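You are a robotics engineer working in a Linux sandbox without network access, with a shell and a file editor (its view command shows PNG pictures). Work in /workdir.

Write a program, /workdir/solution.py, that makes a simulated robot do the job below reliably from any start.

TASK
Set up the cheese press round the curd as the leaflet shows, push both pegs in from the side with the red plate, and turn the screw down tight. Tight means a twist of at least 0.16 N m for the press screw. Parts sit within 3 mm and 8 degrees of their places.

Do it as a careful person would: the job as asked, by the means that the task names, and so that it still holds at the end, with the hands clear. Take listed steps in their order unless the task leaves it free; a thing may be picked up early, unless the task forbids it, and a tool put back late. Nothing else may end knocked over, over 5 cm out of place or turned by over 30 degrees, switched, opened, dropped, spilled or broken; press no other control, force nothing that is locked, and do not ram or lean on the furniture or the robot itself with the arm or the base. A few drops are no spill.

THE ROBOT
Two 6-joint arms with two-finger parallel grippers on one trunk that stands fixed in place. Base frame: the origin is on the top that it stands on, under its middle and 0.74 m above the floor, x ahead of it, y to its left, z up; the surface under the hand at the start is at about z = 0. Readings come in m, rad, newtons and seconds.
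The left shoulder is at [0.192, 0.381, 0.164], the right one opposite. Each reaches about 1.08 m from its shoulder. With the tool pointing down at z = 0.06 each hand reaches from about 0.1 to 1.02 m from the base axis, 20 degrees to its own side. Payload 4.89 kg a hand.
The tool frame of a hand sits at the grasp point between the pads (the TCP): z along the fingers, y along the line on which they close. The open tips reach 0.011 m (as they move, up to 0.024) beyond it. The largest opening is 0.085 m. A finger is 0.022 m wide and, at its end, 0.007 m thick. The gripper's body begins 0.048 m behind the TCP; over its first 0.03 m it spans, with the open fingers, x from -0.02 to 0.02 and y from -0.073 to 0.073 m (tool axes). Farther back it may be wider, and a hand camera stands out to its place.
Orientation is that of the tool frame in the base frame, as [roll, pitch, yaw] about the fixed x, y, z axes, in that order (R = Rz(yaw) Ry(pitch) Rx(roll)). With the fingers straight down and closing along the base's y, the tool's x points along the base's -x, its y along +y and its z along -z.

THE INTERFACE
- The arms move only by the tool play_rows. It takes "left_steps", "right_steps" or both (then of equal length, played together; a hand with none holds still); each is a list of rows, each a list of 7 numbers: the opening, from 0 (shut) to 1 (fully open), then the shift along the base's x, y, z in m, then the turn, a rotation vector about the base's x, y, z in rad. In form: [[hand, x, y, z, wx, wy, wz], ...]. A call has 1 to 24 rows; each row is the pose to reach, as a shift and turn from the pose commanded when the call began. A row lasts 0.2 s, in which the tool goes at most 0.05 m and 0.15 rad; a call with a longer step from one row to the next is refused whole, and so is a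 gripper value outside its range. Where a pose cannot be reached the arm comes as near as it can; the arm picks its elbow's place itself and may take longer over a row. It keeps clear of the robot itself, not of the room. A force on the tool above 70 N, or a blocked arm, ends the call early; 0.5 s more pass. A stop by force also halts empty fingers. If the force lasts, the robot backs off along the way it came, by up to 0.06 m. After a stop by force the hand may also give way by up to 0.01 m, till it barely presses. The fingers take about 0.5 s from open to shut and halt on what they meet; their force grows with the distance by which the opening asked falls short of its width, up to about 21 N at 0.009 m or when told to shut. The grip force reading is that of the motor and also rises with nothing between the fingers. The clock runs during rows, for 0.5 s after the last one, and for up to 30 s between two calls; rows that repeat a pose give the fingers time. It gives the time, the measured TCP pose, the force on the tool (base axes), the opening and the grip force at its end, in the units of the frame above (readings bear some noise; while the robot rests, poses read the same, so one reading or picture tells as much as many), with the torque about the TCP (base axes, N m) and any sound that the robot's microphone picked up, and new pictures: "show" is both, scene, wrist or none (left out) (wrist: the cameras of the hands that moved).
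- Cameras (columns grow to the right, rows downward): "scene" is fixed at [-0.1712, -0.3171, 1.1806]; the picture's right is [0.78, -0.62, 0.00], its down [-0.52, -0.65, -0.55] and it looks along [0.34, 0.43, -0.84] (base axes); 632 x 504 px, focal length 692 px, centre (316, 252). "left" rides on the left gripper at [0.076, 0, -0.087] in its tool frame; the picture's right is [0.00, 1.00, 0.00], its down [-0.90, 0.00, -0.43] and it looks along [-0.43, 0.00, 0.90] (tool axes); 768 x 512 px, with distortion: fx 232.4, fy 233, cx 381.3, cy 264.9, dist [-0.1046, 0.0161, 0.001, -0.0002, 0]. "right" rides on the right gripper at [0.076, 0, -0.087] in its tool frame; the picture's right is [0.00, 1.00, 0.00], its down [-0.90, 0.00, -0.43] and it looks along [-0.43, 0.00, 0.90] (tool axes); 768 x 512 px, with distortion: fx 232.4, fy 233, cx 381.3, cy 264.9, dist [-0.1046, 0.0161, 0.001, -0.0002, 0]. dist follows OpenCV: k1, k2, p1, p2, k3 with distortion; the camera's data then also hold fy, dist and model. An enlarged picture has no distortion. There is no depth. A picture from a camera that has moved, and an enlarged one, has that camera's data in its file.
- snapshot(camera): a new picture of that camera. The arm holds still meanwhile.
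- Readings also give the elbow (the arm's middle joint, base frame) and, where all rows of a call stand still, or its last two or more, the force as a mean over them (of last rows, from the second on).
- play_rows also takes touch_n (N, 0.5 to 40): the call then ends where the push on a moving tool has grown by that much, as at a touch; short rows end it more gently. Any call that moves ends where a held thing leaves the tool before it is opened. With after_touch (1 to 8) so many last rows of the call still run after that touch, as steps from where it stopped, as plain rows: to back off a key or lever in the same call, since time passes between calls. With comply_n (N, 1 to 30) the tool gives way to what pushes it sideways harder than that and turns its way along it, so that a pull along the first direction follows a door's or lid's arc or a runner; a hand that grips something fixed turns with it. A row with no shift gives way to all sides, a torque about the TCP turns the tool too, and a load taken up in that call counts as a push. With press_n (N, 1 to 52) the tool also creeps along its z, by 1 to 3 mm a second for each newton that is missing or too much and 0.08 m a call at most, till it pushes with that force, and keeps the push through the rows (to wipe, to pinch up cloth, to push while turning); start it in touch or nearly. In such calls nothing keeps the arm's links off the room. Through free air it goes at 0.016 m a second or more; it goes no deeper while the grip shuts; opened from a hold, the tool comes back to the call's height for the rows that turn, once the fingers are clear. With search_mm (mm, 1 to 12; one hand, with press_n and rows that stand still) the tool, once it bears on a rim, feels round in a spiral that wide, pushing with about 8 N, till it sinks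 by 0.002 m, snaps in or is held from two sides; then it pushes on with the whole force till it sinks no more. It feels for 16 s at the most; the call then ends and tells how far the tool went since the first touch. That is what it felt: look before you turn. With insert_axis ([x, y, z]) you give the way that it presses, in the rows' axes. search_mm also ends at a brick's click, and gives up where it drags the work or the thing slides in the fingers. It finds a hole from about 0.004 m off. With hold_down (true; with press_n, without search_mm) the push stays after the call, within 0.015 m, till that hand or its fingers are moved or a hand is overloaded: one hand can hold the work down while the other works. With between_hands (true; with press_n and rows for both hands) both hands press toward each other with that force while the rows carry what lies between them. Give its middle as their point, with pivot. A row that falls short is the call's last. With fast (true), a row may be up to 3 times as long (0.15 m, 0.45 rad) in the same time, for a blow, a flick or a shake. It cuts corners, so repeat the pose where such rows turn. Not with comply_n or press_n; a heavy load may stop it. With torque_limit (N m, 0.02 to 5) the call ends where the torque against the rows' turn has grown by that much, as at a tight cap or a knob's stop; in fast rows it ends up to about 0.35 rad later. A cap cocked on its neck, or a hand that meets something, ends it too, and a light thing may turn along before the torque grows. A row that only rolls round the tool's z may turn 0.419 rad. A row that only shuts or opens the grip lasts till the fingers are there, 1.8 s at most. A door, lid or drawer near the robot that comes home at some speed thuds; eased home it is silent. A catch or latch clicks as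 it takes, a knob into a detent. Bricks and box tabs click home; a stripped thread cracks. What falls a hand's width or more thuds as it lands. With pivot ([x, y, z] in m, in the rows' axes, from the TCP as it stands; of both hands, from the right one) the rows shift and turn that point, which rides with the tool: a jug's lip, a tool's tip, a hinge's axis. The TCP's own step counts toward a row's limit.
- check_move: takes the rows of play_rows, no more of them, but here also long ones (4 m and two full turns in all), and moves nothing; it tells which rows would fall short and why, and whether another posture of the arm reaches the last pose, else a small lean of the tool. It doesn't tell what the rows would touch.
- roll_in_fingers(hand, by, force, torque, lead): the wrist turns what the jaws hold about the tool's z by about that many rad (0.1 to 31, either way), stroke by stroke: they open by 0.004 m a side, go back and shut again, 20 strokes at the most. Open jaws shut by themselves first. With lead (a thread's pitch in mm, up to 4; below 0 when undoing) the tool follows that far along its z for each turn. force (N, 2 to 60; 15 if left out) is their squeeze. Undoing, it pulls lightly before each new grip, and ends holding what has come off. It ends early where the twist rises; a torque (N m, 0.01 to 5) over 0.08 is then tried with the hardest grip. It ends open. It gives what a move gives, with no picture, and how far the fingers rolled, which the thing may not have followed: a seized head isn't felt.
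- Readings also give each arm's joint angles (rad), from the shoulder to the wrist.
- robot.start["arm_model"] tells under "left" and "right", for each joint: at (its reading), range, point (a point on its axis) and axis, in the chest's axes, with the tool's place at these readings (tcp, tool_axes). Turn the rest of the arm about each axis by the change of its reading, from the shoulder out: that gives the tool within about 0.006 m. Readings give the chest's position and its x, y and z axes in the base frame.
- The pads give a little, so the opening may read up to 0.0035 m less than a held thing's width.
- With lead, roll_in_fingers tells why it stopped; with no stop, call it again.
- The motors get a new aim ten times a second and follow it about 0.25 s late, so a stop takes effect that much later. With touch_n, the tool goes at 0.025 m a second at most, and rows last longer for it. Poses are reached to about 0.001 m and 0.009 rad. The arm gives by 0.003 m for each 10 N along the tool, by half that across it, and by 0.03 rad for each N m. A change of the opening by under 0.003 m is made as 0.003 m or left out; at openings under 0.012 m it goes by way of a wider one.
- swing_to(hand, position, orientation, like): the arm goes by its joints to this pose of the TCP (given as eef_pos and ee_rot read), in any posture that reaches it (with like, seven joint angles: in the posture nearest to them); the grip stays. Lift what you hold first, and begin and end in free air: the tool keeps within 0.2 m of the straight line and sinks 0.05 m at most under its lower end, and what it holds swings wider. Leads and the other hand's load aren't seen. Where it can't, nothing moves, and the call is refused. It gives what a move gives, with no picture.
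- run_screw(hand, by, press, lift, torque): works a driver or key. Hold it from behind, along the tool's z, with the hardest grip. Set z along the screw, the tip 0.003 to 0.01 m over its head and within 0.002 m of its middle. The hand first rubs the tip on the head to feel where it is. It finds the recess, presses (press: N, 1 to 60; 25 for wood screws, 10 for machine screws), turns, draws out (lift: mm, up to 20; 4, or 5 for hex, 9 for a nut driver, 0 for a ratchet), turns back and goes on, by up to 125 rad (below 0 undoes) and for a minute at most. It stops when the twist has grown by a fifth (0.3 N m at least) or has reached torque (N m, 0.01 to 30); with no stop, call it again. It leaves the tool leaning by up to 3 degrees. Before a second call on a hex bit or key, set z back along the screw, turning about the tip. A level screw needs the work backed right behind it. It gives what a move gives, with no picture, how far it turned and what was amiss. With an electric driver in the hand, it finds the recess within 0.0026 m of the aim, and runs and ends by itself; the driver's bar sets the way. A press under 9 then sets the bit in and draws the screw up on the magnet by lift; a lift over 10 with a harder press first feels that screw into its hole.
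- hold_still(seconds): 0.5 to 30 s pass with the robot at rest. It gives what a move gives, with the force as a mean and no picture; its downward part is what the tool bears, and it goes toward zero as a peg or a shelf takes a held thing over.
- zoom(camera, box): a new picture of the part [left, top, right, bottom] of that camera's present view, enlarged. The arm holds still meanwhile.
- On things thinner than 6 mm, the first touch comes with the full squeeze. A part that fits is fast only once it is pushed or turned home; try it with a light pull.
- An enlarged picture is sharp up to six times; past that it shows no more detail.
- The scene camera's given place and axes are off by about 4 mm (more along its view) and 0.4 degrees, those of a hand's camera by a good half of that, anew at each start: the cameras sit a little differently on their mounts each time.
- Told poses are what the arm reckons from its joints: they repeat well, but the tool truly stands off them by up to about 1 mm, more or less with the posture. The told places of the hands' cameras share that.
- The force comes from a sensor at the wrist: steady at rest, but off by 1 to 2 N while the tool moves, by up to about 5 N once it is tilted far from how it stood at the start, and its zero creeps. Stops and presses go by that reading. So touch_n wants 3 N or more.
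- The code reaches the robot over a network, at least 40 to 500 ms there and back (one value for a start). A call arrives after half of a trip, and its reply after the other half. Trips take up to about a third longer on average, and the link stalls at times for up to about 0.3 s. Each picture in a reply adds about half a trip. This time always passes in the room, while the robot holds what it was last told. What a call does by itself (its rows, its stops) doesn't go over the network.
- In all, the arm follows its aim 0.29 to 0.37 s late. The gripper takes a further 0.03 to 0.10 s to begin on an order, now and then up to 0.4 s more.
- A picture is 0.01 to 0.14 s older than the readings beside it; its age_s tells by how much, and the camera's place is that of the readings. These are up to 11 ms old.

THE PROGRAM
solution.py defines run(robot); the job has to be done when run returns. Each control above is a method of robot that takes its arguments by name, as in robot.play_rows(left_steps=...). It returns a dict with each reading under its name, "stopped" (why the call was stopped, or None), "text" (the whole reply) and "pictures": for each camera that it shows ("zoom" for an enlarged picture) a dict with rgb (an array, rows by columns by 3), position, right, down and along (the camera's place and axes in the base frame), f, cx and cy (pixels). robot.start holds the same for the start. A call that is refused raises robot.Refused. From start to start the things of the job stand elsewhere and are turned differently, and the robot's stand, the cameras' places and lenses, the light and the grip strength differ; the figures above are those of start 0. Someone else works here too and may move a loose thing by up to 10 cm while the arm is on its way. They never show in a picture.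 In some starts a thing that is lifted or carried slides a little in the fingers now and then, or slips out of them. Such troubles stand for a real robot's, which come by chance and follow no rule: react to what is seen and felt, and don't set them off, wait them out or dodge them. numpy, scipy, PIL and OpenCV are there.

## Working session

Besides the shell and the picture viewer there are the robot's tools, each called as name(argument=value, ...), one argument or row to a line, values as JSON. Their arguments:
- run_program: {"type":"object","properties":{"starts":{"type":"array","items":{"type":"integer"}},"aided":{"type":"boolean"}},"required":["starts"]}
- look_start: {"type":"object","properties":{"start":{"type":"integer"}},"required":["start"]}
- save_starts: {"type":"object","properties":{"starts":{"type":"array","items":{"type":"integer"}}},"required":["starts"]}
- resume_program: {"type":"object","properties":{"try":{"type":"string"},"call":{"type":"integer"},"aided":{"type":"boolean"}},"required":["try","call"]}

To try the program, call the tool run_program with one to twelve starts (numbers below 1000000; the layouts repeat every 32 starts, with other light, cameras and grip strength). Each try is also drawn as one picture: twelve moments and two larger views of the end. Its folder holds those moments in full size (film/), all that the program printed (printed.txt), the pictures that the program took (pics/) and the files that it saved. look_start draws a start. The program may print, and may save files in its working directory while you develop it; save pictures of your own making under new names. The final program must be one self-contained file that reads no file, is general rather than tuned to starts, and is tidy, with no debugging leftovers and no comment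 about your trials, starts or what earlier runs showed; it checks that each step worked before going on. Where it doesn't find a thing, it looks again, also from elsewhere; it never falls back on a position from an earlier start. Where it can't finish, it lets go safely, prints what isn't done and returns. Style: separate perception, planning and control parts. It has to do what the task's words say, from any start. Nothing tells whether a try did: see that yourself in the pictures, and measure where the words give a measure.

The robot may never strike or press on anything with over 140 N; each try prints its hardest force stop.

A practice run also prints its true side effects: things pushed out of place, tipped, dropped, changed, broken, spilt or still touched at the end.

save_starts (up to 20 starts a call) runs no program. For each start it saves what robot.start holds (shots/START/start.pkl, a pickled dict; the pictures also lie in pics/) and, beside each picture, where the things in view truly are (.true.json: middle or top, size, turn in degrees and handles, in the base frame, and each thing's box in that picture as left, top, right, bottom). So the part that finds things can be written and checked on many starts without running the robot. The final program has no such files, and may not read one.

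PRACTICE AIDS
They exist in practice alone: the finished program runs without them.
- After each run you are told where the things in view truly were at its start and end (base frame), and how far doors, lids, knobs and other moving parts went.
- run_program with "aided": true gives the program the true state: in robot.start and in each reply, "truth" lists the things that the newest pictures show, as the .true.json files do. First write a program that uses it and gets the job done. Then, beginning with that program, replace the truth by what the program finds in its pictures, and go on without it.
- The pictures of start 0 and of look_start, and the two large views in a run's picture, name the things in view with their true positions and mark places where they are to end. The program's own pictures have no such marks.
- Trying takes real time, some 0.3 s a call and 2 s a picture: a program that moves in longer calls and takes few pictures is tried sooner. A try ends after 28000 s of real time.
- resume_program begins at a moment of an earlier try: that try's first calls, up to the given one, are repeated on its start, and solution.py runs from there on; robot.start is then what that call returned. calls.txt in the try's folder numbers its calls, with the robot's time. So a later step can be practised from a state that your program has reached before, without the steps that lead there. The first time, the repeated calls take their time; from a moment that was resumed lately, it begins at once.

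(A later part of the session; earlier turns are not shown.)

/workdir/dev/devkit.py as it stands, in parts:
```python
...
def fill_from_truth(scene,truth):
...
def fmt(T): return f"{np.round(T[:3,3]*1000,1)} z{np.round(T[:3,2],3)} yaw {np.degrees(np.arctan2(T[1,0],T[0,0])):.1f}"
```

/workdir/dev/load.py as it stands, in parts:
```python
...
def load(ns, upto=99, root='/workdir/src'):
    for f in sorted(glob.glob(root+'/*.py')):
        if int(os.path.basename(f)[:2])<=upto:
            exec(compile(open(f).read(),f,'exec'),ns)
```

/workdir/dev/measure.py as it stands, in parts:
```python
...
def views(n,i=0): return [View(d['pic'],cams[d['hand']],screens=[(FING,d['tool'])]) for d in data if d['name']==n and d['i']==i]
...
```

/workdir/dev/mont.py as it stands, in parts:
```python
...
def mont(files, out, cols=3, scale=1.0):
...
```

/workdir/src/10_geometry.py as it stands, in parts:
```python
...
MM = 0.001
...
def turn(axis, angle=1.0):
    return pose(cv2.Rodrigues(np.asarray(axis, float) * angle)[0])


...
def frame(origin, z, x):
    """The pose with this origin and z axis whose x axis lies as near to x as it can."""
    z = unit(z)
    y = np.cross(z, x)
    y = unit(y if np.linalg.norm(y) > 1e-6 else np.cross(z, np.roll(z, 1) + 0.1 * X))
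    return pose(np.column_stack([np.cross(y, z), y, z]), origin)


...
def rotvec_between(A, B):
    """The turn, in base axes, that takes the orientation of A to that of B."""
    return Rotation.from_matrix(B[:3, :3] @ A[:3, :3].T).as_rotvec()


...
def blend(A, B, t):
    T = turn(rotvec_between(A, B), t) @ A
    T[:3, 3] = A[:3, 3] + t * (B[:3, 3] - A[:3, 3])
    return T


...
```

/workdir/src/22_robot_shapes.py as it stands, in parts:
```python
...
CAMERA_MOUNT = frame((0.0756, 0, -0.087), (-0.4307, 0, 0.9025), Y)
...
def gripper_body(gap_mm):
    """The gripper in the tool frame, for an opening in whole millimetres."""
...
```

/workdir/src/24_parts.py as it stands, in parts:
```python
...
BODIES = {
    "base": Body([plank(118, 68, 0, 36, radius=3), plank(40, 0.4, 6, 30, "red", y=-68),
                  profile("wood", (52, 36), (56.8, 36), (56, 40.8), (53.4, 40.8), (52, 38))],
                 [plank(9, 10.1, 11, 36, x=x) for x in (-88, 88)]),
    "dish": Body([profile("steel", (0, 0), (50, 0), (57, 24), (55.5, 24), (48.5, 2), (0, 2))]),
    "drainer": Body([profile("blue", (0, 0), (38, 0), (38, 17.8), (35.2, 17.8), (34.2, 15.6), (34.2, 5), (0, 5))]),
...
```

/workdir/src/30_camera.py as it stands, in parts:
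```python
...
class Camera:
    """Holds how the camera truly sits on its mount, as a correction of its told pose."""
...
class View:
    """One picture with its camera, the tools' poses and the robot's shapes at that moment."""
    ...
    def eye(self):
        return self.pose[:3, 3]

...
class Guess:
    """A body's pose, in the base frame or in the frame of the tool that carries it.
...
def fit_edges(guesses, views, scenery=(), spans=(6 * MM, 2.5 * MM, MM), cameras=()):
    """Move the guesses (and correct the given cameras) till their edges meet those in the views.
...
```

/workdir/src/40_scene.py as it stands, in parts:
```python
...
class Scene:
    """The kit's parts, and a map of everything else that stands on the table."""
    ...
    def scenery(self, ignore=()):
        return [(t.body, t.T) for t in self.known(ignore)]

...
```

```bash
cd /workdir && cat src/52_routes.py src/60_arm.py dev/devkit.py dev/exp3.py dev/draw.py dev/mont.py dev/truth.py dev/build.py dev/load.py
```

```text
# ======================================================================================
# Planning: clearance and routes
# ======================================================================================

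Load = namedtuple("Load", "thing T")


@lru_cache(None)
def load_spheres(kind):
    points = BODIES[kind].skin(7 * MM)[0]
    points = points[np.linspace(0, len(points) - 1, min(len(points), 140)).astype(int)]
    return np.column_stack([points, np.zeros(len(points)), np.full(len(points), 0.5 * MM)])


class Mover:
    """One arm with a given opening and load, checked against the scene."""

    LINK_MARGIN = 0.012
    LINK_SPHERES = (4, 12, 4, 12, 5, 4, 4)

    def __init__(self, scene, kinematics, gap, load=None, ignore=(), others=()):
        self.scene, self.kinematics, self.others = scene, kinematics, list(others)
        self.ignore = set(ignore) | ({load.thing} if load else set())
        self.hand = hand_spheres(round(gap / MM))
        if load:
            carried = load_spheres(load.thing.kind)
            self.hand = np.vstack([self.hand, np.column_stack([apply(load.T, carried[:, :3]), carried[:, 3:]])])

    def spheres(self, q):
        """Centres (pose, sphere, 3), radii and margins of the spheres that stand for arm, hand and load."""
        centres, radii = [], []
        for (start, end, radius), n in zip(arm_capsules(self.kinematics, q), self.LINK_SPHERES):
            centres.append(start[:, None] + np.linspace(0, 1, n)[:, None] * (end - start)[:, None])
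            radii += [radius] * n
        tool = self.kinematics.chain(q)["tool"]
        centres.append(np.einsum("nij,sj->nsi", tool[:, :3, :3], self.hand[:, :3]) + tool[:, None, :3, 3])
        return (np.concatenate(centres, 1), np.append(radii, self.hand[:, 3]),
                np.append([self.LINK_MARGIN] * len(radii), self.hand[:, 4]))

    def room(self, q, floor=True):
        """For rows of joint angles: how much room is left beyond the margins (negative: too close)."""
        q = np.atleast_2d(q)
        room = np.full(len(q), -1.0)
        usable = ~np.isnan(q).any(1)
        if not usable.any():
            return room
        centres, radii, margins = self.spheres(q[usable])
        needed = radii + margins
        free = self.scene.distance(centres, needed + 0.04, self.ignore)
        if floor:
            free = np.minimum(free, centres[..., 2] - self.scene.table)
        free -= needed
        links = np.cumsum(self.LINK_SPHERES)
        for capsule in self.scene.stand:
            free[:, links[2]:] = np.minimum(free, capsule.depth(centres) - needed - 0.004)[:, links[2]:]
        for capsule in self.others:
            free = np.minimum(free, capsule.depth(centres) - needed - 0.015)
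        inner, outer = slice(0, links[1]), slice(links[4], None)
        between = np.linalg.norm(centres[:, outer, None] - centres[:, None, inner][:, :, ::2], axis=-1)
        free[:, outer] = np.minimum(free[:, outer], (between - radii[inner][::2]).min(2) - needed[outer] - 0.004)
        forearm, hand = slice(links[2], links[3]), slice(links[6], None)
        between = np.linalg.norm(centres[:, hand, None] - centres[:, None, forearm][:, :, 3::2], axis=-1)
        free[:, hand] = np.minimum(free[:, hand], between.min(2) - radii[links[2]] - needed[hand])
        room[usable] = free.min(1)
        return room

    def room_along(self, poses, floor=True):
        """The least room on a run of tool poses; negative also where a joint would have to jump."""
        q = self.kinematics.solve(np.array(poses))
        if np.isnan(q).any() or (len(q) > 1 and np.abs(np.diff(q, axis=0)).max() > 0.6):
            return -1.0
        return self.room(q, floor).min()

    def route(self, start, goal, spare=(0.02, 0.008, 0.0)):
        """Legs (arrays of joint angles) that lead from one posture to another, low and with room to spare."""
        k = self.kinematics
        a, b = k.to_polar(start), k.to_polar(goal)
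        end_room = self.room([start, goal])

        def clear(legs, wanted):
            q = np.vstack(legs)
            if np.isnan(q).any():
                return False
            tool = k.chain(q)["tool"][:, :3, 3]
            limit = np.full(len(q), wanted)
            for end, room in zip((0, -1), end_room):
                away = np.linalg.norm(tool - tool[end], axis=1) + 0.1 * np.abs(q - q[end]).max(1)
                limit = np.minimum(limit, min(room, 0.004) - MM + 0.2 * np.maximum(away - 0.03, 0))
            return all((self.room(q[s]) >= limit[s]).all() for s in (slice(3, None, 6), slice(None)))

        def raised(c, high, far=None):
            c = c.copy()
            c[2] = max(c[2], high)
            c[1] = min(c[1] if far is None else far, np.sqrt(max(0.79 ** 2 - c[2] ** 2, 0)))
            return c

        def candidates():
            yield [a, b]
            heights = min(a[2], b[2]) + np.array([0.04, 0.08, 0.12, 0.16, 0.2, 0.25, 0.3, 0.36])
            for high in heights:
                yield [a, raised(a, high), raised(b, high), b]
            for high, far in itertools.product(heights[1::2], (0.35, 0.5, 0.22)):
                yield [a, raised(a, high), raised(a, high, far), raised(b, high, far), raised(b, high), b]
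            rng = np.random.default_rng(0)
            for _ in range(40):
                via = raised(a + rng.uniform(-0.2, 1.2, 6) * (b - a), rng.uniform(0.25, 0.5), rng.uniform(0.2, 0.6))
                yield [a, raised(a, a[2] + rng.uniform(0, 0.25)), via, raised(b, b[2] + rng.uniform(0, 0.25)), b]

        for wanted in spare:
            for corners in candidates():
                legs = [k.sweep(c, d) for c, d in zip(corners, corners[1:]) if np.abs(c - d).max() > 1e-4]
                if not legs or clear(legs, wanted):
                    return legs
        return None
# ======================================================================================
# Control: the arms
# ======================================================================================


class Trouble(Exception):
    """A step did not go as planned."""


class Slipped(Trouble):
    """The load has left the hand."""


class Arm:
    """One arm with its gripper and camera. `aim` is the pose last commanded."""

    def __init__(self, rig, name):
        self.rig, self.name = rig, name
        self.kinematics = Kinematics(rig.state["arm_model"][name], rig.state["chest position"])
        self.camera = Camera([2.5 * MM] * 3 + [0.004] * 3)
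        self.aim = self.tool
        self.opening = FULL_GAP
        self.load = None

    def reading(self, what):
        return np.array(self.rig.state[f"{self.name}_{what}"], float)

    @property
    def tool(self):
        return pose(Rotation.from_euler("xyz", self.reading("ee_rot")).as_matrix(), self.reading("eef_pos"))

    @property
    def joints(self):
        limits = self.kinematics.limits
        return np.clip(self.reading("joint angles")[Kinematics.JOINTS], limits[:, 0] + 1e-3, limits[:, 1] - 1e-3)

    @property
    def gap(self):
        return float(self.reading("finger_gap"))

    @property
    def other(self):
        return next(arm for arm in self.rig.arms if arm is not self)

    def capsules(self, q=None):
        """The links and the hand's bulk as capsules."""
        q = self.joints if q is None else q
        T = self.kinematics.forward(q)
        hand = [((0, 0, -0.15), (0, 0, -0.1), 0.043), ((0, -0.045, -0.07), (0, 0.045, -0.07), 0.03),
                ((0, -0.04, -0.01), (0, 0.04, -0.01), 0.03), ((-0.04, 0, -0.1), (0.085, 0, -0.1), 0.028)]
        return ([Capsule(*c) for c in arm_capsules(self.kinematics, q)]
                + [Capsule(apply(T, a), apply(T, b), r) for a, b, r in hand])

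    def mover(self, gap=None, load="own", ignore=(), others=()):
        return Mover(self.rig.scene, self.kinematics, self.gap if gap is None else gap,
                     self.load if load == "own" else load, ignore, others)

    def play(self, poses, **options):
        """One call through these poses; gives why it stopped, or None."""
        rows = [[min(max(self.opening / FULL_GAP, 0.0), 1.0), *(T[:3, 3] - self.aim[:3, 3]), *rotvec_between(self.aim, T)]
                for T in poses]
        stopped = self.rig.call("play_rows", **{f"{self.name}_steps": np.array(rows).tolist()}, **options)["stopped"]
        self.aim = self.tool if stopped or options.keys() & {"press_n", "comply_n"} else poses[-1]
        return stopped

    def follow(self, legs, speed=1.0, **options):
        """Goes along legs of closely spaced poses, pausing at their ends; gives why it stopped, or None."""
        rows, last = [], self.aim
        for leg in legs:
            poses = [T for A, B in zip([last] + list(leg), leg) for T in line(A, B, 0.005 * speed, 0.02 * speed)]
            for T, after in zip(poses, poses[1:]):
                if (distance(last, after) > 0.046 * speed
                        or np.linalg.norm(rotvec_between(last, after)) > 0.14 * min(2 * speed, 1)):
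                    rows.append(T)
                    last = T
            last = poses[-1]
            rows += [last, last]
        while rows:
            count = next(n for n in range(min(len(rows), 24), 0, -1)
                         if all(np.linalg.norm(rotvec_between(self.aim, T)) < 2.8 for T in rows[:n]))
            stopped = self.play(rows[:count], **options)
            if stopped:
                return stopped
            rows = rows[count:]
        return None

    def go(self, T, speed=1.0, **options):
        return self.follow([[T]], speed, **options)

    def grip(self, opening):
        self.opening = opening
        self.play([self.aim] * 3)

    def look(self, points=None, margin=0.012):
        """A picture from the hand's camera, enlarged round the given points if there are any."""
        told = self.tool @ CAMERA_MOUNT
        if points is None:
            picture = self.rig.robot.snapshot(camera=self.name)["pictures"][self.name]
        else:
            whole = View(self.rig.lenses[self.name], self.camera, told=told)
            picture = self.rig.zoom(self.name, whole, points, margin)
        return self.rig.view(picture, self.camera, told, self)


class Rig:
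    """The robot: its latest readings, both arms and the scene before it."""

    def __init__(self, robot):
        self.robot, self.state = robot, dict(robot.start)
        self.lenses = {name: (robot.start["pictures"].get(name) or robot.snapshot(camera=name)["pictures"][name])
                       for name in ("left", "right")}
        self.arms = [Arm(self, name) for name in ("left", "right")]
        self.scene = Scene([arm.kinematics.base for arm in self.arms])

    def call(self, control, **arguments):
        reply = getattr(self.robot, control)(**arguments)
        self.state.update(reply)
        return reply

    def zoom(self, camera, whole, points, margin):
        points = np.atleast_2d(points)
        pixels = whole.project(np.vstack([points + s * margin * axis for axis in np.eye(3) for s in (-1, 1)]))
        pixels = np.clip(pixels, 0, whole.size)
        half = whole.size * np.clip((np.ptp(pixels, axis=0) / whole.size).max(), 1 / 6, 1) / 2
        middle = np.clip((pixels.min(0) + pixels.max(0)) / 2, half, whole.size - half)
        box = [int(round(v)) for v in (*(middle - half), *(middle + half))]
        return self.robot.zoom(camera=camera, box=box)["pictures"]["zoom"]

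    def view(self, picture, camera, told=None, owner=None):
        screens = [(capsule, np.eye(4)) for capsule in self.scene.stand]
        for arm in self.arms:
            capsules = arm.capsules()
            screens += [(capsule, np.eye(4)) for capsule in (capsules[:4] if arm is owner else capsules[:8] + capsules[10:])]
            screens.append((gripper_body(round(arm.gap / MM)), arm.tool))
        return View(picture, camera, {arm.name: arm.tool for arm in self.arms}, screens, told)
# ---- development helpers (not part of the final program)
import pickle, sys, time
sys.path.insert(0,'/workdir/dev')
exec(open('/workdir/dev/draw.py').read())
NAMES={'cheese press base':'base','whey dish':'dish','drainer':'drainer','round curd':'curd','mould hoop':'hoop','follower':'follower','pressure block':'block','press post':'post','cross beam':'beam','locking peg':'peg','press screw':'screw'}
def truth_pose(t):
    kind=NAMES[t['name']]; b=BODIES[kind]; yaw=np.radians(t['yaw']); tilt=np.radians(t['tilt'])
    if kind=='peg': R=turn(Z,yaw)@turn(X,np.radians(84.6))
    elif kind=='screw' and tilt>1: R=turn(Z,yaw)@turn(X,tilt)
    else: R=turn(Z,yaw)
    T=shift(t['centre'])@R@shift(-b.middle)
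    if kind not in('peg','screw') and abs(T[2,3])<0.002 and tilt==0: T[2,3]=0
    return T
def fill_from_truth(scene,truth):
    seen={}; H=np.zeros(scene.shape[:2]); gx,gy=np.meshgrid(*[scene.LOW[i]+(np.arange(scene.shape[i])+.5)*scene.CELL for i in (0,1)],indexing='ij')
    for t in truth:
        if t['name'] in NAMES:
            k=NAMES[t['name']]; seen[k]=seen.get(k,0)+1
            scene[k+(' %d'%seen[k] if k in('post','peg') else '')].T=truth_pose(t)
        else:
            p=apply(inverse(shift(t['centre'])@turn(Z,np.radians(t['yaw']))),np.stack([gx,gy,0*gx],-1)); s=t['size']
            m=(np.abs(p[...,0])<s[0]/2)&(np.abs(p[...,1])<s[1]/2)
            h=s[2]*np.clip((p[...,1]+s[1]/2)/0.15+0.03,0,1) if t['name']=='leaflet' else t['foot_top_z'][1]+0*gx
            H=np.where(m,np.maximum(H,h),H)
    H[gx>0.76]=1
    scene.set_clutter(H)
def travel(arm,T,speed=1.0):
    q=arm.kinematics.solve(T)
    if np.isnan(q).any(): return False
    m=arm.mover(others=arm.other.capsules())
    if m.room(q)[0]<0: return False
    legs=m.route(arm.joints,q)
    if legs is None: return False
    if distance(arm.aim,arm.tool)>1.2*MM: arm.aim=arm.tool
    st=arm.follow([list(arm.kinematics.chain(l)['tool'][1:]) for l in legs]+[[T]],speed)
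    if st: print('travel stopped',st)
    return True
def pack(v,**kw): return dict(rgb=v.rgb,told=v.told,focal=v.focal,centre=v.centre,dist=v.dist,tools=v.tools,**kw)
def fmt(T): return f"{np.round(T[:3,3]*1000,1)} z{np.round(T[:3,2],3)} yaw {np.degrees(np.arctan2(T[1,0],T[0,0])):.1f}"
def run(robot):
    rig=Rig(robot); S=rig.scene; fill_from_truth(S,robot.start['truth']); L,R=rig.arms; out=[]
    def rec(arm,name,pts,margin=0.012,cam=None):
        rig.call('hold_still',seconds=0.5)
        told=arm.tool@CAMERA_MOUNT
        pic=rig.zoom(arm.name,View(rig.lenses[arm.name],arm.camera,told=told),pts,margin)
        out.append(dict(name=name,hand=arm.name,pic=pic,tool=arm.tool,gap=arm.gap,state={k:v for k,v in rig.state.items() if k not in('pictures','truth')},i=0))
    def orbit(arm,thing,dirs,dist):
        for az,el in dirs:
            d=np.array([np.cos(az)*np.sin(el),np.sin(az)*np.sin(el),np.cos(el)])
            C=frame(thing.middle+dist*d,-d,np.cross(d,Z) if el>0.01 else Y)@turn(X,-0.25)
            for roll in (0,np.pi):
                T=frame(thing.middle+dist*d,-d,(np.cross(d,Z) if el>0.01 else Y)*np.cos(roll))@turn(X,-0.3)@inverse(CAMERA_MOUNT)
                if T[2,2]<-0.55 and travel(arm,T):
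                    rec(arm,thing.name,apply(thing.T,np.array(list(itertools.product(*zip(thing.body.low,thing.body.high))))),0.003); break
    travel(R,turn_about((0.5,-0.6,0.33),-0.5*Z)@shift(0.5,-0.6,0.33)@TOOL_DOWN)
    rec(L,'fingers',apply(L.tool,[[0,-.05,.011],[0,.05,.011],[0.011,-.05,-.03],[-.011,.05,-.03]]),0.003)
    orbit(L,S['base'],[(az,el) for az in (2.2,np.pi,-2.2,-1.3,1.3) for el in (0.1,0.45,0.85)],0.3)
    rec(L,'fingers',apply(L.tool,[[0,-.05,.011],[0,.05,.011],[0.011,-.05,-.03],[-.011,.05,-.03]]),0.003)
    for n in ('dish','drainer','curd','hoop'):
        orbit(L,S[n],[(0,0),(np.pi,0.5),(np.pi,1.0),(-1.5,0.5),(-1.5,1.0),(0,0.5),(0,1.0)],0.2)
    P=np.array([0.36,0.05,0.22]); C=robot.start['pictures']['scene']['position']; az=np.arctan2(P[1]-C[1],P[0]-C[0])
    for yaw in (az-np.pi/2,az-np.pi):
        print(travel(L,shift(P)@turn(Z,yaw)@TOOL_DOWN))
        pic=rig.zoom('scene',View(robot.start['pictures']['scene'],Camera([1]*6)),[P,P+0.25*Z],0.03)
        out.append(dict(name='grip',pic=pic,tool=L.tool,q=L.joints,i=0))
    pickle.dump((out,robot.start['truth'],robot.start['arm_model']),open('views.pkl','wb'))
    print(len(out))
def overlay(view,things,screens=(),crop=True,size=None,col=(0,255,0),pad=15):
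    im=view.rgb[...,::-1].copy(); allp=[]
    for body,T in things:
        o=body.outline(apply(inverse(T),view.eye)); p=apply(T,o.point); n=o.normal@T[:3,:3].T
        k=~hidden(p+0.3*MM*n,view.eye,list(things)+list(screens)+view.screens)
        allp.append((view.project(p[k]),o.weight[k]))
    uv=np.vstack([a for a,w in allp]); w=np.concatenate([w for a,w in allp]); ok=view.shows(uv,0); uv=uv[ok]; w=w[ok]
    lo=np.zeros(2,int); s=1
    if crop and len(uv):
        lo=np.maximum(uv.min(0)-pad,0).astype(int); hi=np.minimum(uv.max(0)+pad,view.size).astype(int)
        im=im[lo[1]:hi[1],lo[0]:hi[0]]
    if size:
        s=min(size[0]/im.shape[1],size[1]/im.shape[0]); im=cv2.resize(im,None,fx=s,fy=s,interpolation=cv2.INTER_CUBIC if s>1 else cv2.INTER_AREA)
    for (u,v),ww in zip((uv-lo+0.5)*s-0.5,w):
        if ww>0.1: cv2.circle(im,(int(round(u*16)),int(round(v*16))),14,col if ww>0.8 else (255,0,255),-1,cv2.LINE_AA,4)
    return im
import sys, cv2, numpy as np
def mont(files, out, cols=3, scale=1.0):
    ims=[cv2.imread(f) if isinstance(f,str) else f for f in files]
    h=max(i.shape[0] for i in ims); w=max(i.shape[1] for i in ims)
    rows=(len(ims)+cols-1)//cols
    M=np.zeros((rows*h,cols*w,3),np.uint8)
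    for k,i in enumerate(ims):
        M[(k//cols)*h:(k//cols)*h+i.shape[0],(k%cols)*w:(k%cols)*w+i.shape[1]]=i
    if scale!=1: M=cv2.resize(M,None,fx=scale,fy=scale,interpolation=cv2.INTER_AREA)
    cv2.imwrite(out,M)
if __name__=='__main__':
    mont(sys.argv[4:],sys.argv[1],int(sys.argv[2]),float(sys.argv[3]))
import json,pickle
def truth(s):
    T={}
    for c in ('scene','left','right'):
        for t in json.load(open(f'/workdir/shots/{s}/pics/000_{c}.true.json'))['things']:
            T[(t['name'],tuple(t['centre']))]=t
    return list(T.values())
if __name__=='__main__':
  import collections
  D=collections.defaultdict(list)
  for s in range(20):
    for t in truth(s): D[t['name']].append((s,t))
  for n,l in D.items():
    print(n, set(tuple(t['size']) for s,t in l))
    print('   '+' | '.join(f"{s}: {t['centre'][0]:.2f},{t['centre'][1]:.2f} {t['yaw']:.0f}"+(f" T{t['tilt']}" if t['tilt'] not in (0,13,77,78) or (t['tilt']==0 and n in('press screw','locking peg')) else '') for s,t in l))
import glob,sys
parts=[open(f).read().strip('\n') for f in sorted(glob.glob('/workdir/src/*.py'))]
src='\n\n\n'.join(parts)+'\n'
for extra in sys.argv[1:]:
    src+='\n\n'+open(extra).read()
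open('/workdir/solution.py','w').write(src)
print(src.count('\n'),'lines')
import glob,sys,os
def load(ns, upto=99, root='/workdir/src'):
    for f in sorted(glob.glob(root+'/*.py')):
        if int(os.path.basename(f)[:2])<=upto:
            exec(compile(open(f).read(),f,'exec'),ns)
```

```bash
cd /workdir && cat dev/dims.py dev/measure.py dev/rz.py dev/t.py
```

```text
# parametric part models for measuring
def mm(*rows): return [tuple(MM*v for v in r) for r in rows]
def box(hx,hy,z0,z1,cx=0,cy=0,r=0,bevel=None,c=None):
    return Block(MM*np.array([cx-hx,cy-hy,z0]),MM*np.array([cx+hx,cy+hy,z1]),c,r*MM,bevel and (bevel[0]*MM,bevel[1]*MM))
ALONG_Y=turn(X,-np.pi/2)
M={}
M['cheese press base']=(dict(hx=118,hy=68,h=36,r=2.5,ri=52,ro=55.5,rh=41,sx=88,ax=8.8,ay=10.3,px=40,p0=7,p1=29),
  lambda d: Body([box(d.hx,d.hy,0,d.h,r=d.r),Lathe(mm((d.ri,d.h),(d.ro,d.h),(d.ro,d.rh),(d.ri,d.rh))),box(d.px,0.5,d.p0,d.p1,cy=-d.hy)],
     [box(d.ax,d.ay,12,d.h,cx=s*d.sx) for s in (-1,1)]))
M['cross beam']=(dict(hx=112,hy=18,h=24,r=2.5,sx=88,ax=9.6,ay=10.5,nr=14,nh=29,ni=6.2,nc=7.8),
  lambda d: Body([box(d.hx,d.hy,0,d.h,r=d.r),Lathe(mm((d.ni,d.h),(d.nr,d.h),(d.nr,d.nh),(d.nc,d.nh),(d.ni,d.nh-1.5)))],
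     [box(d.ax,d.ay,0,d.h,cx=s*d.sx) for s in (-1,1)]+[cylinder(d.ni*MM,-MM,30*MM)]))
M['press post']=(dict(hx=14,hy=15,r=2.5,z0=22,z1=141,ax=8,ay=10,bx=8,by=10,bi=2,bh=3,pz=172,pr=5),
  lambda d: Body([box(d.hx,d.hy,d.z0,d.z1,r=d.r),box(d.ax,d.ay,0,d.z0),box(d.bx,d.by,d.z1,191,bevel=(d.bi,d.bh))],
     [cylinder(d.pr*MM,-d.by*MM,d.by*MM,place=shift(0,0,d.pz*MM)@ALONG_Y)]))
M['whey dish']=(dict(r0=49,r1=57,ri=55.5,rf=48,zf=2,rr=39,rh=5,h=24),
  lambda d: Body([Lathe(mm((0,0),(d.r0,0),(d.r1,d.h),(d.ri,d.h),(d.rf,d.zf),(d.rr+2,d.zf),(d.rr+2,d.rh),(d.rr,d.rh),(d.rr,d.zf),(0,d.zf)))]))
M['drainer']=(dict(r0=38,r1=38,rc=35.5,ri=34,zc=15,zf=8,h=18),
  lambda d: Body([Lathe(mm((0,0),(d.r0,0),(d.r1,d.h),(d.rc,d.h),(d.ri,d.zc),(d.ri,d.zf),(0,d.zf)))]))
M['round curd']=(dict(r=28,h=36,q=3),
  lambda d: Body([Lathe(mm((0,0),(d.r,0,d.q),(d.r,d.h,d.q),(0,d.h)))]))
M['mould hoop']=(dict(r=33,ri=30,h=52,rb=30),
  lambda d: Body([Lathe(mm((d.rb,0),(d.r,0),(d.r,d.h),(d.ri,d.h)))]))
M['follower']=(dict(r=29.3,h=8,k=11,kc=10,kz=31,H=33),
  lambda d: Body([Lathe(mm((0,0),(d.r,0),(d.r,d.h),(d.k,d.h),(d.k,d.kz),(d.kc,d.H),(0,d.H)))]))
M['pressure block']=(dict(r=20,r1=19,h=24,q=2,b=11,H=26),
  lambda d: Body([Lathe(mm((0,0),(d.r,0),(d.r1,d.h,d.q),(d.b,d.h),(d.b,d.H),(0,d.H)))]))
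M['locking peg']=(dict(rt=2.5,zt=4,rs=4,zh=45,rh=8,c=1.5,L=61),
  lambda d: Body([Lathe(mm((0,0),(d.rt,0),(d.rs,d.zt),(d.rs,d.zh),(d.rh-d.c,d.zh),(d.rh,d.zh+d.c),(d.rh,d.L-d.c),(d.rh-d.c,d.L),(0,d.L)))],spacing=1.5*MM))
M['press screw']=(dict(rs=6,zh=62,rh=10,zk=71,L=88,rl=8,dl=18,q=2.5),
  lambda d: Body([Lathe(mm((0,0),(d.rs-1,0),(d.rs,1),(d.rs,d.zh),(0,d.zh))),cylinder(d.rh*MM,d.zh*MM,d.zk*MM),cylinder(0.0195,d.zk*MM,d.L*MM,rounding=d.q*MM)]+
     [cylinder(d.rl*MM,d.zk*MM,d.L*MM,rounding=d.q*MM,place=turn(Z,k*np.pi/3)@shift(d.dl*MM,0,0)) for k in range(6)],spacing=2*MM))
import sys,pickle,types,time; sys.path.insert(0,'/workdir/dev')
from load import load; load(globals())
from mont import mont
exec(open('/workdir/dev/dims.py').read()); exec(open('/workdir/dev/draw.py').read())
NS=types.SimpleNamespace
data,truth=pickle.load(open('/workdir/runs/005_start2/views.pkl','rb'))
cams={h:Camera([2*MM]*3+[0.004]*3) for h in ('left','right')}
FING=Body([box(12,5,-28,12,cy=s*47) for s in(-1,1)]+[box(16,16,-70,-24,cy=s*57) for s in(-1,1)]+[box(20,40,-100,-50)])
def views(n,i=0): return [View(d['pic'],cams[d['hand']],screens=[(FING,d['tool'])]) for d in data if d['name']==n and d['i']==i]
def T0(t,body):
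    yaw=np.radians(t['yaw']); R=turn(Z,yaw)
    if t['name']=='locking peg': return None
    return shift(t['centre'][0],t['centre'][1],0)@R
def fitdims(n,g,vs,d,fixed=(),spans=(3*MM,1.5*MM,MM,MM),scen=()):
    mk=M[n][1]; keys=[k for k in d if k not in fixed]
    for span in spans:
        g.body=mk(NS(**d)); fit_edges([g],vs,scen,spans=(span,))
        bs=[mk(NS(**{**d,k:d[k]+1e-4})) for k in keys]
        rows=[];ps=[]
        for v in vs:
            pr=probe_edges(v,g.body,g.T,v.screens+list(scen),span)
            if pr is None: continue
            eye=apply(inverse(g.T),v.eye); P=apply(g.T,g.body.outline(eye).point)
            idx=cKDTree(P).query(pr.point)[1]; cols=[]
            for b in bs:
                Q=apply(g.T,b.outline(eye).point); Q=Q[cKDTree(Q).query(pr.point)[1]]
                dp=(Q-pr.point)/1e-4; dp[np.linalg.norm(dp,axis=1)>0.004]=0
                cols.append(np.sum(dp*pr.slope,1))
            rows.append(np.hstack([twist_slopes(pr,g.pivot),np.array(cols).T])); ps.append(pr)
        J=np.vstack(rows); pr=join(ps); doubt=np.concatenate([g.doubt,[1.5]*len(keys)]); step=np.zeros(len(doubt))
        for width in np.geomspace(0.6*span,0.2*span,14):
            sg=np.maximum(width*pr.scale,0.9); sh=pr.strength*np.exp(-0.5*((pr.offsets-(J@step)[:,None])/sg[:,None])**2); tot=sh.sum(1)
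            tg=(sh*pr.offsets).sum(1)/(tot+1e-12); w=pr.weight*tot/(tot+0.15)/(sg**2+2)
            H=(J.T*w)@J+np.diag(doubt**-2); step=np.linalg.solve(H,J.T@(w*tg))
        g.move(step[:6])
        for k,s in zip(keys,step[6:]): d[k]+=s
    sd=np.sqrt(np.diag(np.linalg.inv(H)))[6:]
    g.body=mk(NS(**d))
    print(n,' '.join(f'{k}={d[k]:.2f}({s:.2f})' for k,s in zip(keys,sd)),'sup %.2f'%g.support,np.round(apply(g.T,g.body.middle),4))
TAB=[0.01,0.01,0.0003,0.002,0.002,0.3]
if __name__=='__main__':
    n='cheese press base'; t=[t for t in truth if t['name']==n][0]; d=dict(M[n][0]); vs=views(n)
    g=Guess(M[n][1](NS(**d)),T0(t,None),TAB); t0=time.time()
    fit_edges([g],vs,cameras=list(cams.values())); print(time.time()-t0,len(vs),g.support)
    for it in range(3):
        fitdims(n,g,vs,d,fixed=('hx','hy','rh'))
        fit_edges([g],vs,cameras=list(cams.values()),spans=(1.5*MM,MM))
    for c in cams.values(): print(np.round(c.correction[:3,3]*1000,2),np.round(rotvec_between(np.eye(4),c.correction)*1000,2))
    for v in vs:
        h=Guess(g.body,g.T,[0.01,0.01,1e-5,1e-5,1e-5,0.3]); fit_edges([h],[v],spans=(2*MM,MM)); print(np.round(h.moved[[0,1,5]]*1000,2),round(h.support,2),end=' ')
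    pickle.dump({h:c.correction for h,c in cams.items()},open('/workdir/dev/cams2.pkl','wb'))
    mont([overlay(v,[(g.body,g.T)],size=(760,520)) for v in vs[1:9:2]],'/workdir/viz/a.png',2)
exec(open('/workdir/dev/measure.py').read().split("if __name__")[0])
for h,c in pickle.load(open('/workdir/dev/cams2.pkl','rb')).items(): cams[h].correction=c
def rzmap(vs,T,r0,r1,z0,z1,res=0.2,px=20):
    rs=np.arange(r0,r1,res); zs=np.arange(z1,z0,-res); acc=np.zeros((len(zs),len(rs))); cnt=acc.copy()
    for v in vs:
        L=np.log(cv2.GaussianBlur(v.rgb.astype(np.float32),(0,0),0.8)+25)
        gx=cv2.Sobel(L,cv2.CV_32F,1,0)/8; gy=cv2.Sobel(L,cv2.CV_32F,0,1)/8
        for a in np.arange(0,360,7.5)*np.pi/180:
            P=MM*(rs[None,:,None]*np.array([np.cos(a),np.sin(a),0])+zs[:,None,None]*Z)
            uv=v.project(apply(T,P)).astype(np.float32); t=unit(v.project(apply(T,P+1e-4*np.array([-np.sin(a),np.cos(a),0])))-uv)
            g=np.linalg.norm(cv2.remap(gx,uv,None,1)*t[...,1:]-cv2.remap(gy,uv,None,1)*t[...,:1],axis=-1)
            acc+=g/(g+0.06); cnt+=v.shows(uv)
    m=acc/np.maximum(cnt,1); m=(m-m.min())/(m.max()-m.min())
    im=cv2.applyColorMap((255*m).astype(np.uint8),cv2.COLORMAP_INFERNO); im=cv2.resize(im,None,fx=px*res,fy=px*res)
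    for r in range(int(np.ceil(r0/5))*5,int(r1),5): cv2.putText(im,str(r),(int((r-r0)*px),12),0,0.45,(0,255,0)); cv2.line(im,(int((r-r0)*px),0),(int((r-r0)*px),6),(0,255,0))
    for z in range(int(np.ceil(z0/5))*5,int(z1),5): cv2.putText(im,'-'+str(z),(0,int((z1-z)*px)+4),0,0.45,(0,255,0))
    pk=(ndimage.maximum_filter(m,(13,7))==m)&(m>0.35)
    print('  peaks',[(round(float(rs[j]),1),round(float(zs[i]),1),round(float(m[i,j]),2)) for i,j in zip(*np.nonzero(pk))])
    return im
if __name__=='__main__':
    ims=[]
    n='cheese press base'; vs=views(n); ims.append(rzmap(vs[:8],shift(0.3490,0.0140,0),46,62,28,48,px=14))
    for n,rr in (('whey dish',(30,62,-3,30)),('drainer',(20,42,-3,24)),('mould hoop',(22,38,-4,58)),('follower',(3,33,-3,38)),('pressure block',(5,25,-3,31))):
        t=[t for t in truth if t['name']==n][0]; vs=views(n); d=dict(M[n][0])
        g=Guess(M[n][1](NS(**d)),T0(t,None),TAB); fit_edges([g],vs)
        print(n,len(vs),np.round(g.T[:3,3],4),t['centre'],round(g.support,2))
        if vs: ims.append(rzmap(vs,shift(*g.T[:2,3],0),*rr,px=14))
    H=max(i.shape[0] for i in ims)
    cv2.imwrite('/workdir/viz/a.png',np.hstack([np.pad(i,((0,H-i.shape[0]),(0,8),(0,0))) for i in ims]))
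    import collections; print(collections.Counter((d['name'],d['i']) for d in data))
import sys,pickle; sys.path.insert(0,'/workdir/dev')
from load import load; load(globals())
from mont import mont
D=pickle.load(open('/workdir/runs/006_start13/views.pkl','rb'))
ims=[]
for k,d in enumerate([d for d in D if d['name']=='grip']):
    v=View(d['pic'],Camera([1]*6)); T=d['tool']
    ax=0 if k<2 else 1
    ax=int(np.argmin(np.abs(T[:3,:2].T@unit(T[:3,3]-v.eye))))
    a=np.arange(-110,110,0.4); z=np.arange(-200,35,0.4)
    P=MM*(a[None,:,None]*np.eye(3)[ax]+z[:,None,None]*Z)
    im=cv2.remap(v.rgb[...,::-1].copy(),v.project(apply(T,P)).astype(np.float32),None,1)
    im=(255*(im/255.)**0.6).astype(np.uint8)
    for t in range(-100,110,20): cv2.line(im,(int((t+110)/.4),0),(int((t+110)/.4),600),(0,255,0),1); cv2.putText(im,str(t),(int((t+110)/.4),12),0,0.4,(0,0,255))
    for t in range(-200,35,20): cv2.line(im,(0,int((t+200)/.4)),(600,int((t+200)/.4)),(0,255,0),1); cv2.putText(im,str(t),(0,int((t+200)/.4)),0,0.4,(0,0,255))
    ims.append(im); print(ax,d['gap'])
mont(ims,'/workdir/viz/a.png',2)
mont([(255*(d['pic']['rgb'][...,::-1]/255.)**0.7).astype(np.uint8) for d in D if d['name']=='fingers'][::2],'/workdir/viz/b.png',2)
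```

View /workdir/start0/pics/000_scene.png

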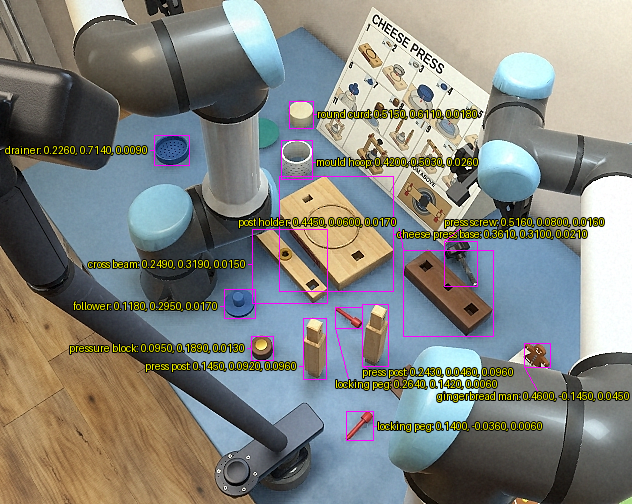

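```bash
cd /workdir && cat > dev/t.py <<'EOF'
import sys,pickle,collections,time; sys.path.insert(0,'/workdir/dev')
from load import load; load(globals())
exec(open('/workdir/dev/devkit.py').read())
from mont import mont
D,truth,am=pickle.load(open('/workdir/runs/007_start18/views.pkl','rb'))
print(collections.Counter(d['name'] for d in D))
for t in truth: print(t['name'],t['centre'],t['yaw'],t['tilt'])
d=D[1]
print({k:v for k,v in d['pic'].items() if k!='rgb'}); print(d['state'])
# told camera relative to tool
for d in D:
    if d['name']=='base':
        told=frame(d['pic']['position'],d['pic']['along'],d['pic']['right']); M=d['tool']@CAMERA_MOUNT
        print(np.round((told[:3,3]-M[:3,3])*1000,2),np.round(rotvec_between(M,told)*1000,2))
mont([cv2.resize(d['pic']['rgb'][...,::-1],None,fx=.5,fy=.5) for d in D if d['name'] in('dish','drainer','fingers')],'/workdir/viz/a.png',4)
EOF
python dev/t.py
```

```text
Counter({'base': 14, 'curd': 7, 'drainer': 5, 'dish': 4, 'fingers': 2, 'hoop': 2, 'grip': 2})
cheese press base [0.343, 0.121, 0.021] -93.0 0
press post [0.451, 0.229, 0.096] 53.0 0
locking peg [0.145, -0.235, 0.006] 32.0 13
press post [0.341, -0.043, 0.096] -154.0 0
locking peg [0.152, -0.335, 0.006] -88.0 13
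whey dish [0.25, 0.318, 0.012] -93.0 0
drainer [0.277, 0.473, 0.009] -88.0 0
round curd [0.344, 0.603, 0.018] -58.0 0
mould hoop [0.37, 0.309, 0.026] -84.0 0
follower [0.132, 0.127, 0.017] 59.0 0
pressure block [0.312, -0.108, 0.013] -93.0 0
cross beam [0.224, 0.092, 0.015] -87.0 0
press screw [0.458, 0.025, 0.016] -179.0 77
leaflet [0.623, 0.168, 0.133] -89.0 0
post holder [0.445, -0.14, 0.017] -90.0 0
curd saucer [0.41, 0.435, 0.004] -90.0 0
{'position': array([0.3254, 0.1445, 0.3182]), 'right': array([ 8.052e-01,  5.929e-01, -3.000e-04]), 'down': array([ 0.546 , -0.7413,  0.3904]), 'along': array([ 0.2312, -0.3145, -0.9207]), 'f': 430.7, 'cx': 369.9, 'cy': 447.0, 'age_s': 0.082}
{'stopped': None, 'text': 'clock: 11.6\nleft_eef_pos: [0.3668, 0.0876, 0.2289]\nleft_ee_rot: [3.142, -0.043, 2.204]\nleft_force: [0.2, 0.1, -0.2]\nleft_mean force: [0.28, 0.13, -0.07]\nleft_moment: [0.0, 0.03, 0.0]\nleft_finger_gap: 0.0851\nleft_grasp_force: 0.0\nleft_joint angles: [0.534, -0.077, 0.0, 1.939, 1.824, 1.588, -0.403]\nleft_elbow: [0.0292, 0.4298, 0.588]\nright_eef_pos: [0.4998, -0.6, 0.3301]\nright_ee_rot: [3.138, 0.0, 2.643]\nright_force: [0.6, -0.4, -0.6]\nright_mean force: [0.47, -0.38, -0.54]\nright_moment: [0.06, 0.08, 0.0]\nright_finger_gap: 0.0851\nright_grasp_force: 0.0\nright_joint angles: [-0.675, -0.084, 0.0, 1.695, 1.609, 1.567, -0.178]\nright_elbow: [0.036, -0.392, 0.588]\nchest position: [0.0002, -0.0002, 0.164]\nchest axes: [[1.0, 0.0, 0.0], [0.0, 1.0, 0.0], [0.0, 0.0, 1.0]]', 'clock': 11.6, 'left_eef_pos': [0.3668, 0.0876, 0.2289], 'left_ee_rot': [3.142, -0.043, 2.204], 'left_force': [0.2, 0.1, -0.2], 'left_moment': [0.0, 0.03, 0.0], 'left_finger_gap': 0.0851, 'left_grasp_force': 0.0, 'left_joint angles': [0.534, -0.077, 0.0, 1.939, 1.824, 1.588, -0.403], 'left_elbow':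 [0.0292, 0.4298, 0.588], 'right_eef_pos': [0.4998, -0.6, 0.3301], 'right_ee_rot': [3.138, 0.0, 2.643], 'right_force': [0.6, -0.4, -0.6], 'right_moment': [0.06, 0.08, 0.0], 'right_finger_gap': 0.0851, 'right_grasp_force': 0.0, 'right_joint angles': [-0.675, -0.084, 0.0, 1.695, 1.609, 1.567, -0.178], 'right_elbow': [0.036, -0.392, 0.588], 'chest position': [0.0002, -0.0002, 0.164], 'chest axes': [[1.0, 0.0, 0.0], [0.0, 1.0, 0.0], [0.0, 0.0, 1.0]], 'arm_model': {'left': {'at': [-0.69377, -0.27803, 0.0, 1.75859, 1.47899, 1.57097, -0.69482], 'range': [[-2.96706, 2.96706], [-1.65806, 1.95477], [0.0, 0.0], [0.03491, 2.86234], [-1.15192, 4.76475], [-2.96706, 2.96706], [-3.05433, 3.05433]], 'point': [[0.06, 0.42, 0.0], [0.1482, 0.3139, 0.0], [0.1482, 0.3139, 0.0], [-0.0252, 0.34, 0.4087], [0.2749, 0.5897, 0.444], [0.3561, 0.492, 0.444], [0.4329, 0.5559, 0.3439]], 'axis': [[0.0, 0.0, -1.0], [-0.6395, 0.7688, 0.0], [0.0, 0.0, 0.0], [-0.6395, 0.7688, 0.0], [0.6395, -0.7688, 0.0], [0.7688, 0.6395, -0.0016], [0.0014, 0.0009, 1.0]], 'slides': [False, False, False, False, False, False, False], 'tcp': [0.4327, 0.5558, 0.2018], 'tool_axes': [[-1.0, 0.001, 0.0014], [0.001, 1.0, -0.0009], [-0.0014, -0.0009, -1.0]]}, 'right': {'at': [0.59847, 0.24557, 0.0, 1.4488, 1.69524, 1.57149, 0.5983], 'range': [[-2.96706, 2.96706], [-1.65806, 1.95477], [0.0, 0.0], [0.03491, 2.86234], [-1.15192, 4.76475], [-2.96706, 2.96706], [-3.05433, 3.05433]], 'point': [[0.06, -0.42, 0.0], [-0.0178, -0.306, 0.0], [-0.0178, -0.306, 0.0], [0.1414, -0.356, 0.4123], [0.4628, -0.1368, 0.364], [0.3912, -0.0319, 0.364], [0.474, 0.0244, 0.2641]], 'axis': [[0.0, 0.0, 1.0], [-0.5634, 0.8262, 0.0], [0.0, 0.0, 0.0], [-0.5634, 0.8262, 0.0], [0.5634, -0.8262, 0.0], [-0.8262, -0.5634, -0.001], [0.0012, 0.0, -1.0]], 'slides': [False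, False, False, False, False, False, False], 'tcp': [0.4741, 0.0244, 0.1221], 'tool_axes': [[-1.0, -0.0002, -0.0012], [-0.0002, 1.0, 0.0], [0.0012, 0.0, -1.0]]}}, 'left_mean force': [0.28, 0.13, -0.07], 'right_mean force': [0.47, -0.38, -0.54], "right joints allow a turn about the tool's z of": [3.142, -2.793], "left joints allow a turn about the tool's z of": [2.618, -3.316]}
[ 1.05 -0.99 -0.87] [1.08 0.69 1.47]
[ 1.17 -1.13 -0.58] [2.03 0.81 0.66]
[ 1.13 -0.79 -0.66] [-0.61  0.99  2.21]
[ 1.33 -0.86 -0.67] [ 0.75 -0.16  0.29]
[ 1.14 -0.84 -0.98] [0.83 0.7  0.58]
[ 1.15 -0.87 -0.74] [ 0.4  -0.25  1.09]
[ 1.37 -1.02 -0.69] [0.19 1.36 0.07]
[ 1.19 -1.13 -1.07] [0.8  0.69 1.4 ]
[ 1.26 -0.59 -1.  ] [-0.15  1.29  0.31]
[ 1.39 -1.15 -0.98] [ 0.89 -0.05  1.32]
[ 1.74 -0.65 -0.77] [-0.89  0.9   0.72]
[ 1.5  -0.89 -0.55] [0.12 1.05 1.59]
[ 1.15 -1.02 -0.68] [1.69 0.03 0.68]
[ 1.18 -0.55 -0.91] [ 1.56 -0.29  1.69]
```

View /workdir/viz/a.png

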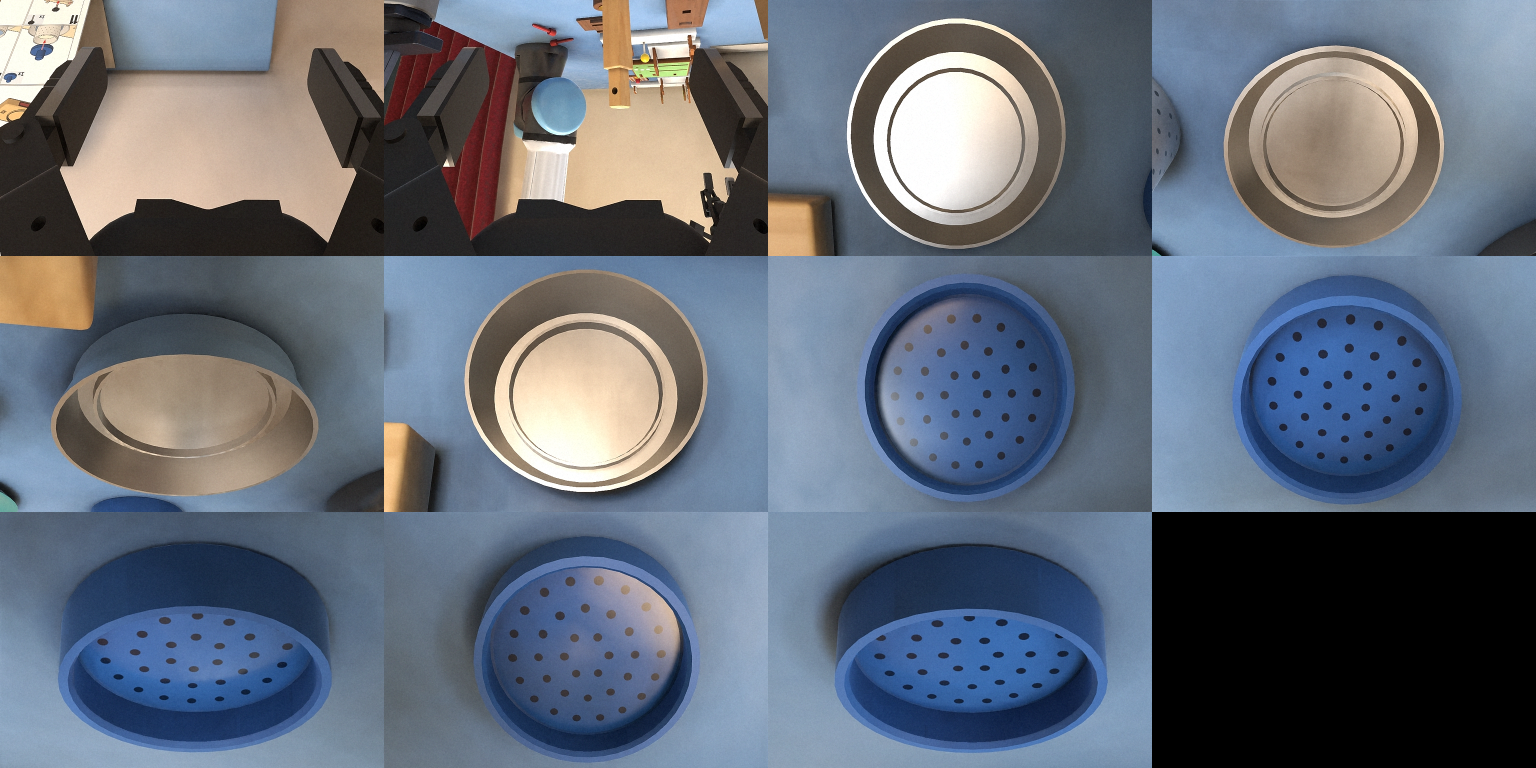

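```bash
cd /workdir && cat > dev/t.py <<'EOF'
import sys,pickle,collections,time; sys.path.insert(0,'/workdir/dev')
from load import load; load(globals())
exec(open('/workdir/dev/devkit.py').read())
from mont import mont
D,truth,am=pickle.load(open('/workdir/runs/007_start18/views.pkl','rb'))
S=Scene([np.array([.06,.42,.164]),np.array([.06,-.42,.164])]); fill_from_truth(S,truth)
W=[d for d in D if d['name']!='grip']
tolds=[frame(d['pic']['position'],d['pic']['along'],d['pic']['right']) for d in W]
dr=np.array([rotvec_between(d['tool']@CAMERA_MOUNT,t) for d,t in zip(W,tolds)]); dp=np.array([t[:3,3]-(d['tool']@CAMERA_MOUNT)[:3,3] for d,t in zip(W,tolds)])
print(dr.mean(0)*1000,dr.std(0)*1000,dp.mean(0)*1000,dp.std(0)*1000)
for mode in ('tool','told','deb','mix'):
    cam=Camera([2.5*MM]*3+[0.004]*3)
    vs=[]
    for d,t in zip(W,tolds):
        M=d['tool']@CAMERA_MOUNT
        deb=turn(-dr.mean(0))@t; deb[:3,3]=t[:3,3]-dp.mean(0)
        told={'tool':M,'told':t,'deb':deb,'mix':blend(M,deb,0.5)}[mode]
        v=View(d['pic'],cam,{'left':d['tool']},[(gripper_body(85),d['tool'])],told); v.name=d['name']; vs.append(v)
    bv=[v for v in vs if v.name=='base']
    g=Guess(BODIES['base'],S['base'].T,[0.01,0.01,0.0003,0.002,0.002,0.3])
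    fit_edges([g],bv,S.scenery([S['base']]),spans=(6*MM,3*MM,1.5*MM,MM),cameras=[cam])
    print(mode,'sup %.2f'%g.support,fmt(g.T),np.round(cam.correction[:3,3]*1000,2),np.round(rotvec_between(np.eye(4),cam.correction)*1000,2))
    E=[]
    for v in bv:
        c=Camera([1e-6]*3+[0.004]*3); c.correction=cam.correction.copy(); v.camera=c
        h=Guess(g.body,g.T,[1e-6]*6); fit_edges([h],[v],S.scenery([S['base']]),spans=(2*MM,MM),cameras=[c]); v.camera=cam
        E.append(np.r_[rotvec_between(cam.correction,c.correction)*1000,h.support])
    E=np.array(E); print(np.round(E.std(0),2),np.round(E.mean(0),2))
    if mode=='tool': pickle.dump(cam.correction,open('/workdir/dev/cam18.pkl','wb'))
EOF
time python dev/t.py
```

```text
[0.32610826 0.4724181  1.02372581] [0.7813131  0.70729761 0.67953346] [ 1.25395152 -0.8600747  -0.72140565] [0.14725123 0.18753444 0.17395647]
tool sup 0.91 [341.5 120.8   0.8] z[ 0.002 -0.001  1.   ] yaw -92.8 [ 0.11  0.4  -0.79] [ 1.47 -5.9  -1.32]
[0.6  0.54 0.74 0.04] [0.02 0.11 0.04 0.91]
told sup 0.90 [342.7 120.1  -0.4] z[ 0.002 -0.002  1.   ] yaw -92.5 [-0.48  0.18 -0.39] [ 1.02 -3.28 -3.6 ]
[0.55 0.51 0.4  0.04] [ 0.1   0.08 -0.    0.91]
deb sup 0.90 [3.416e+02 1.208e+02 3.000e-01] z[ 0.001 -0.002  1.   ] yaw -92.6 [-0.26  0.12 -0.37] [ 0.89 -3.64 -3.68]
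[0.51 0.56 0.43 0.04] [ 0.09  0.13 -0.04  0.91]
mix sup 0.91 [341.5 120.8   0.5] z[ 0.002 -0.001  1.   ] yaw -92.7 [-0.05  0.27 -0.59] [ 1.21 -4.83 -2.55]
[0.46 0.48 0.52 0.04] [ 0.04  0.13 -0.02  0.91]
real	0m8.286s
user	0m14.957s
sys	0m0.447s
```

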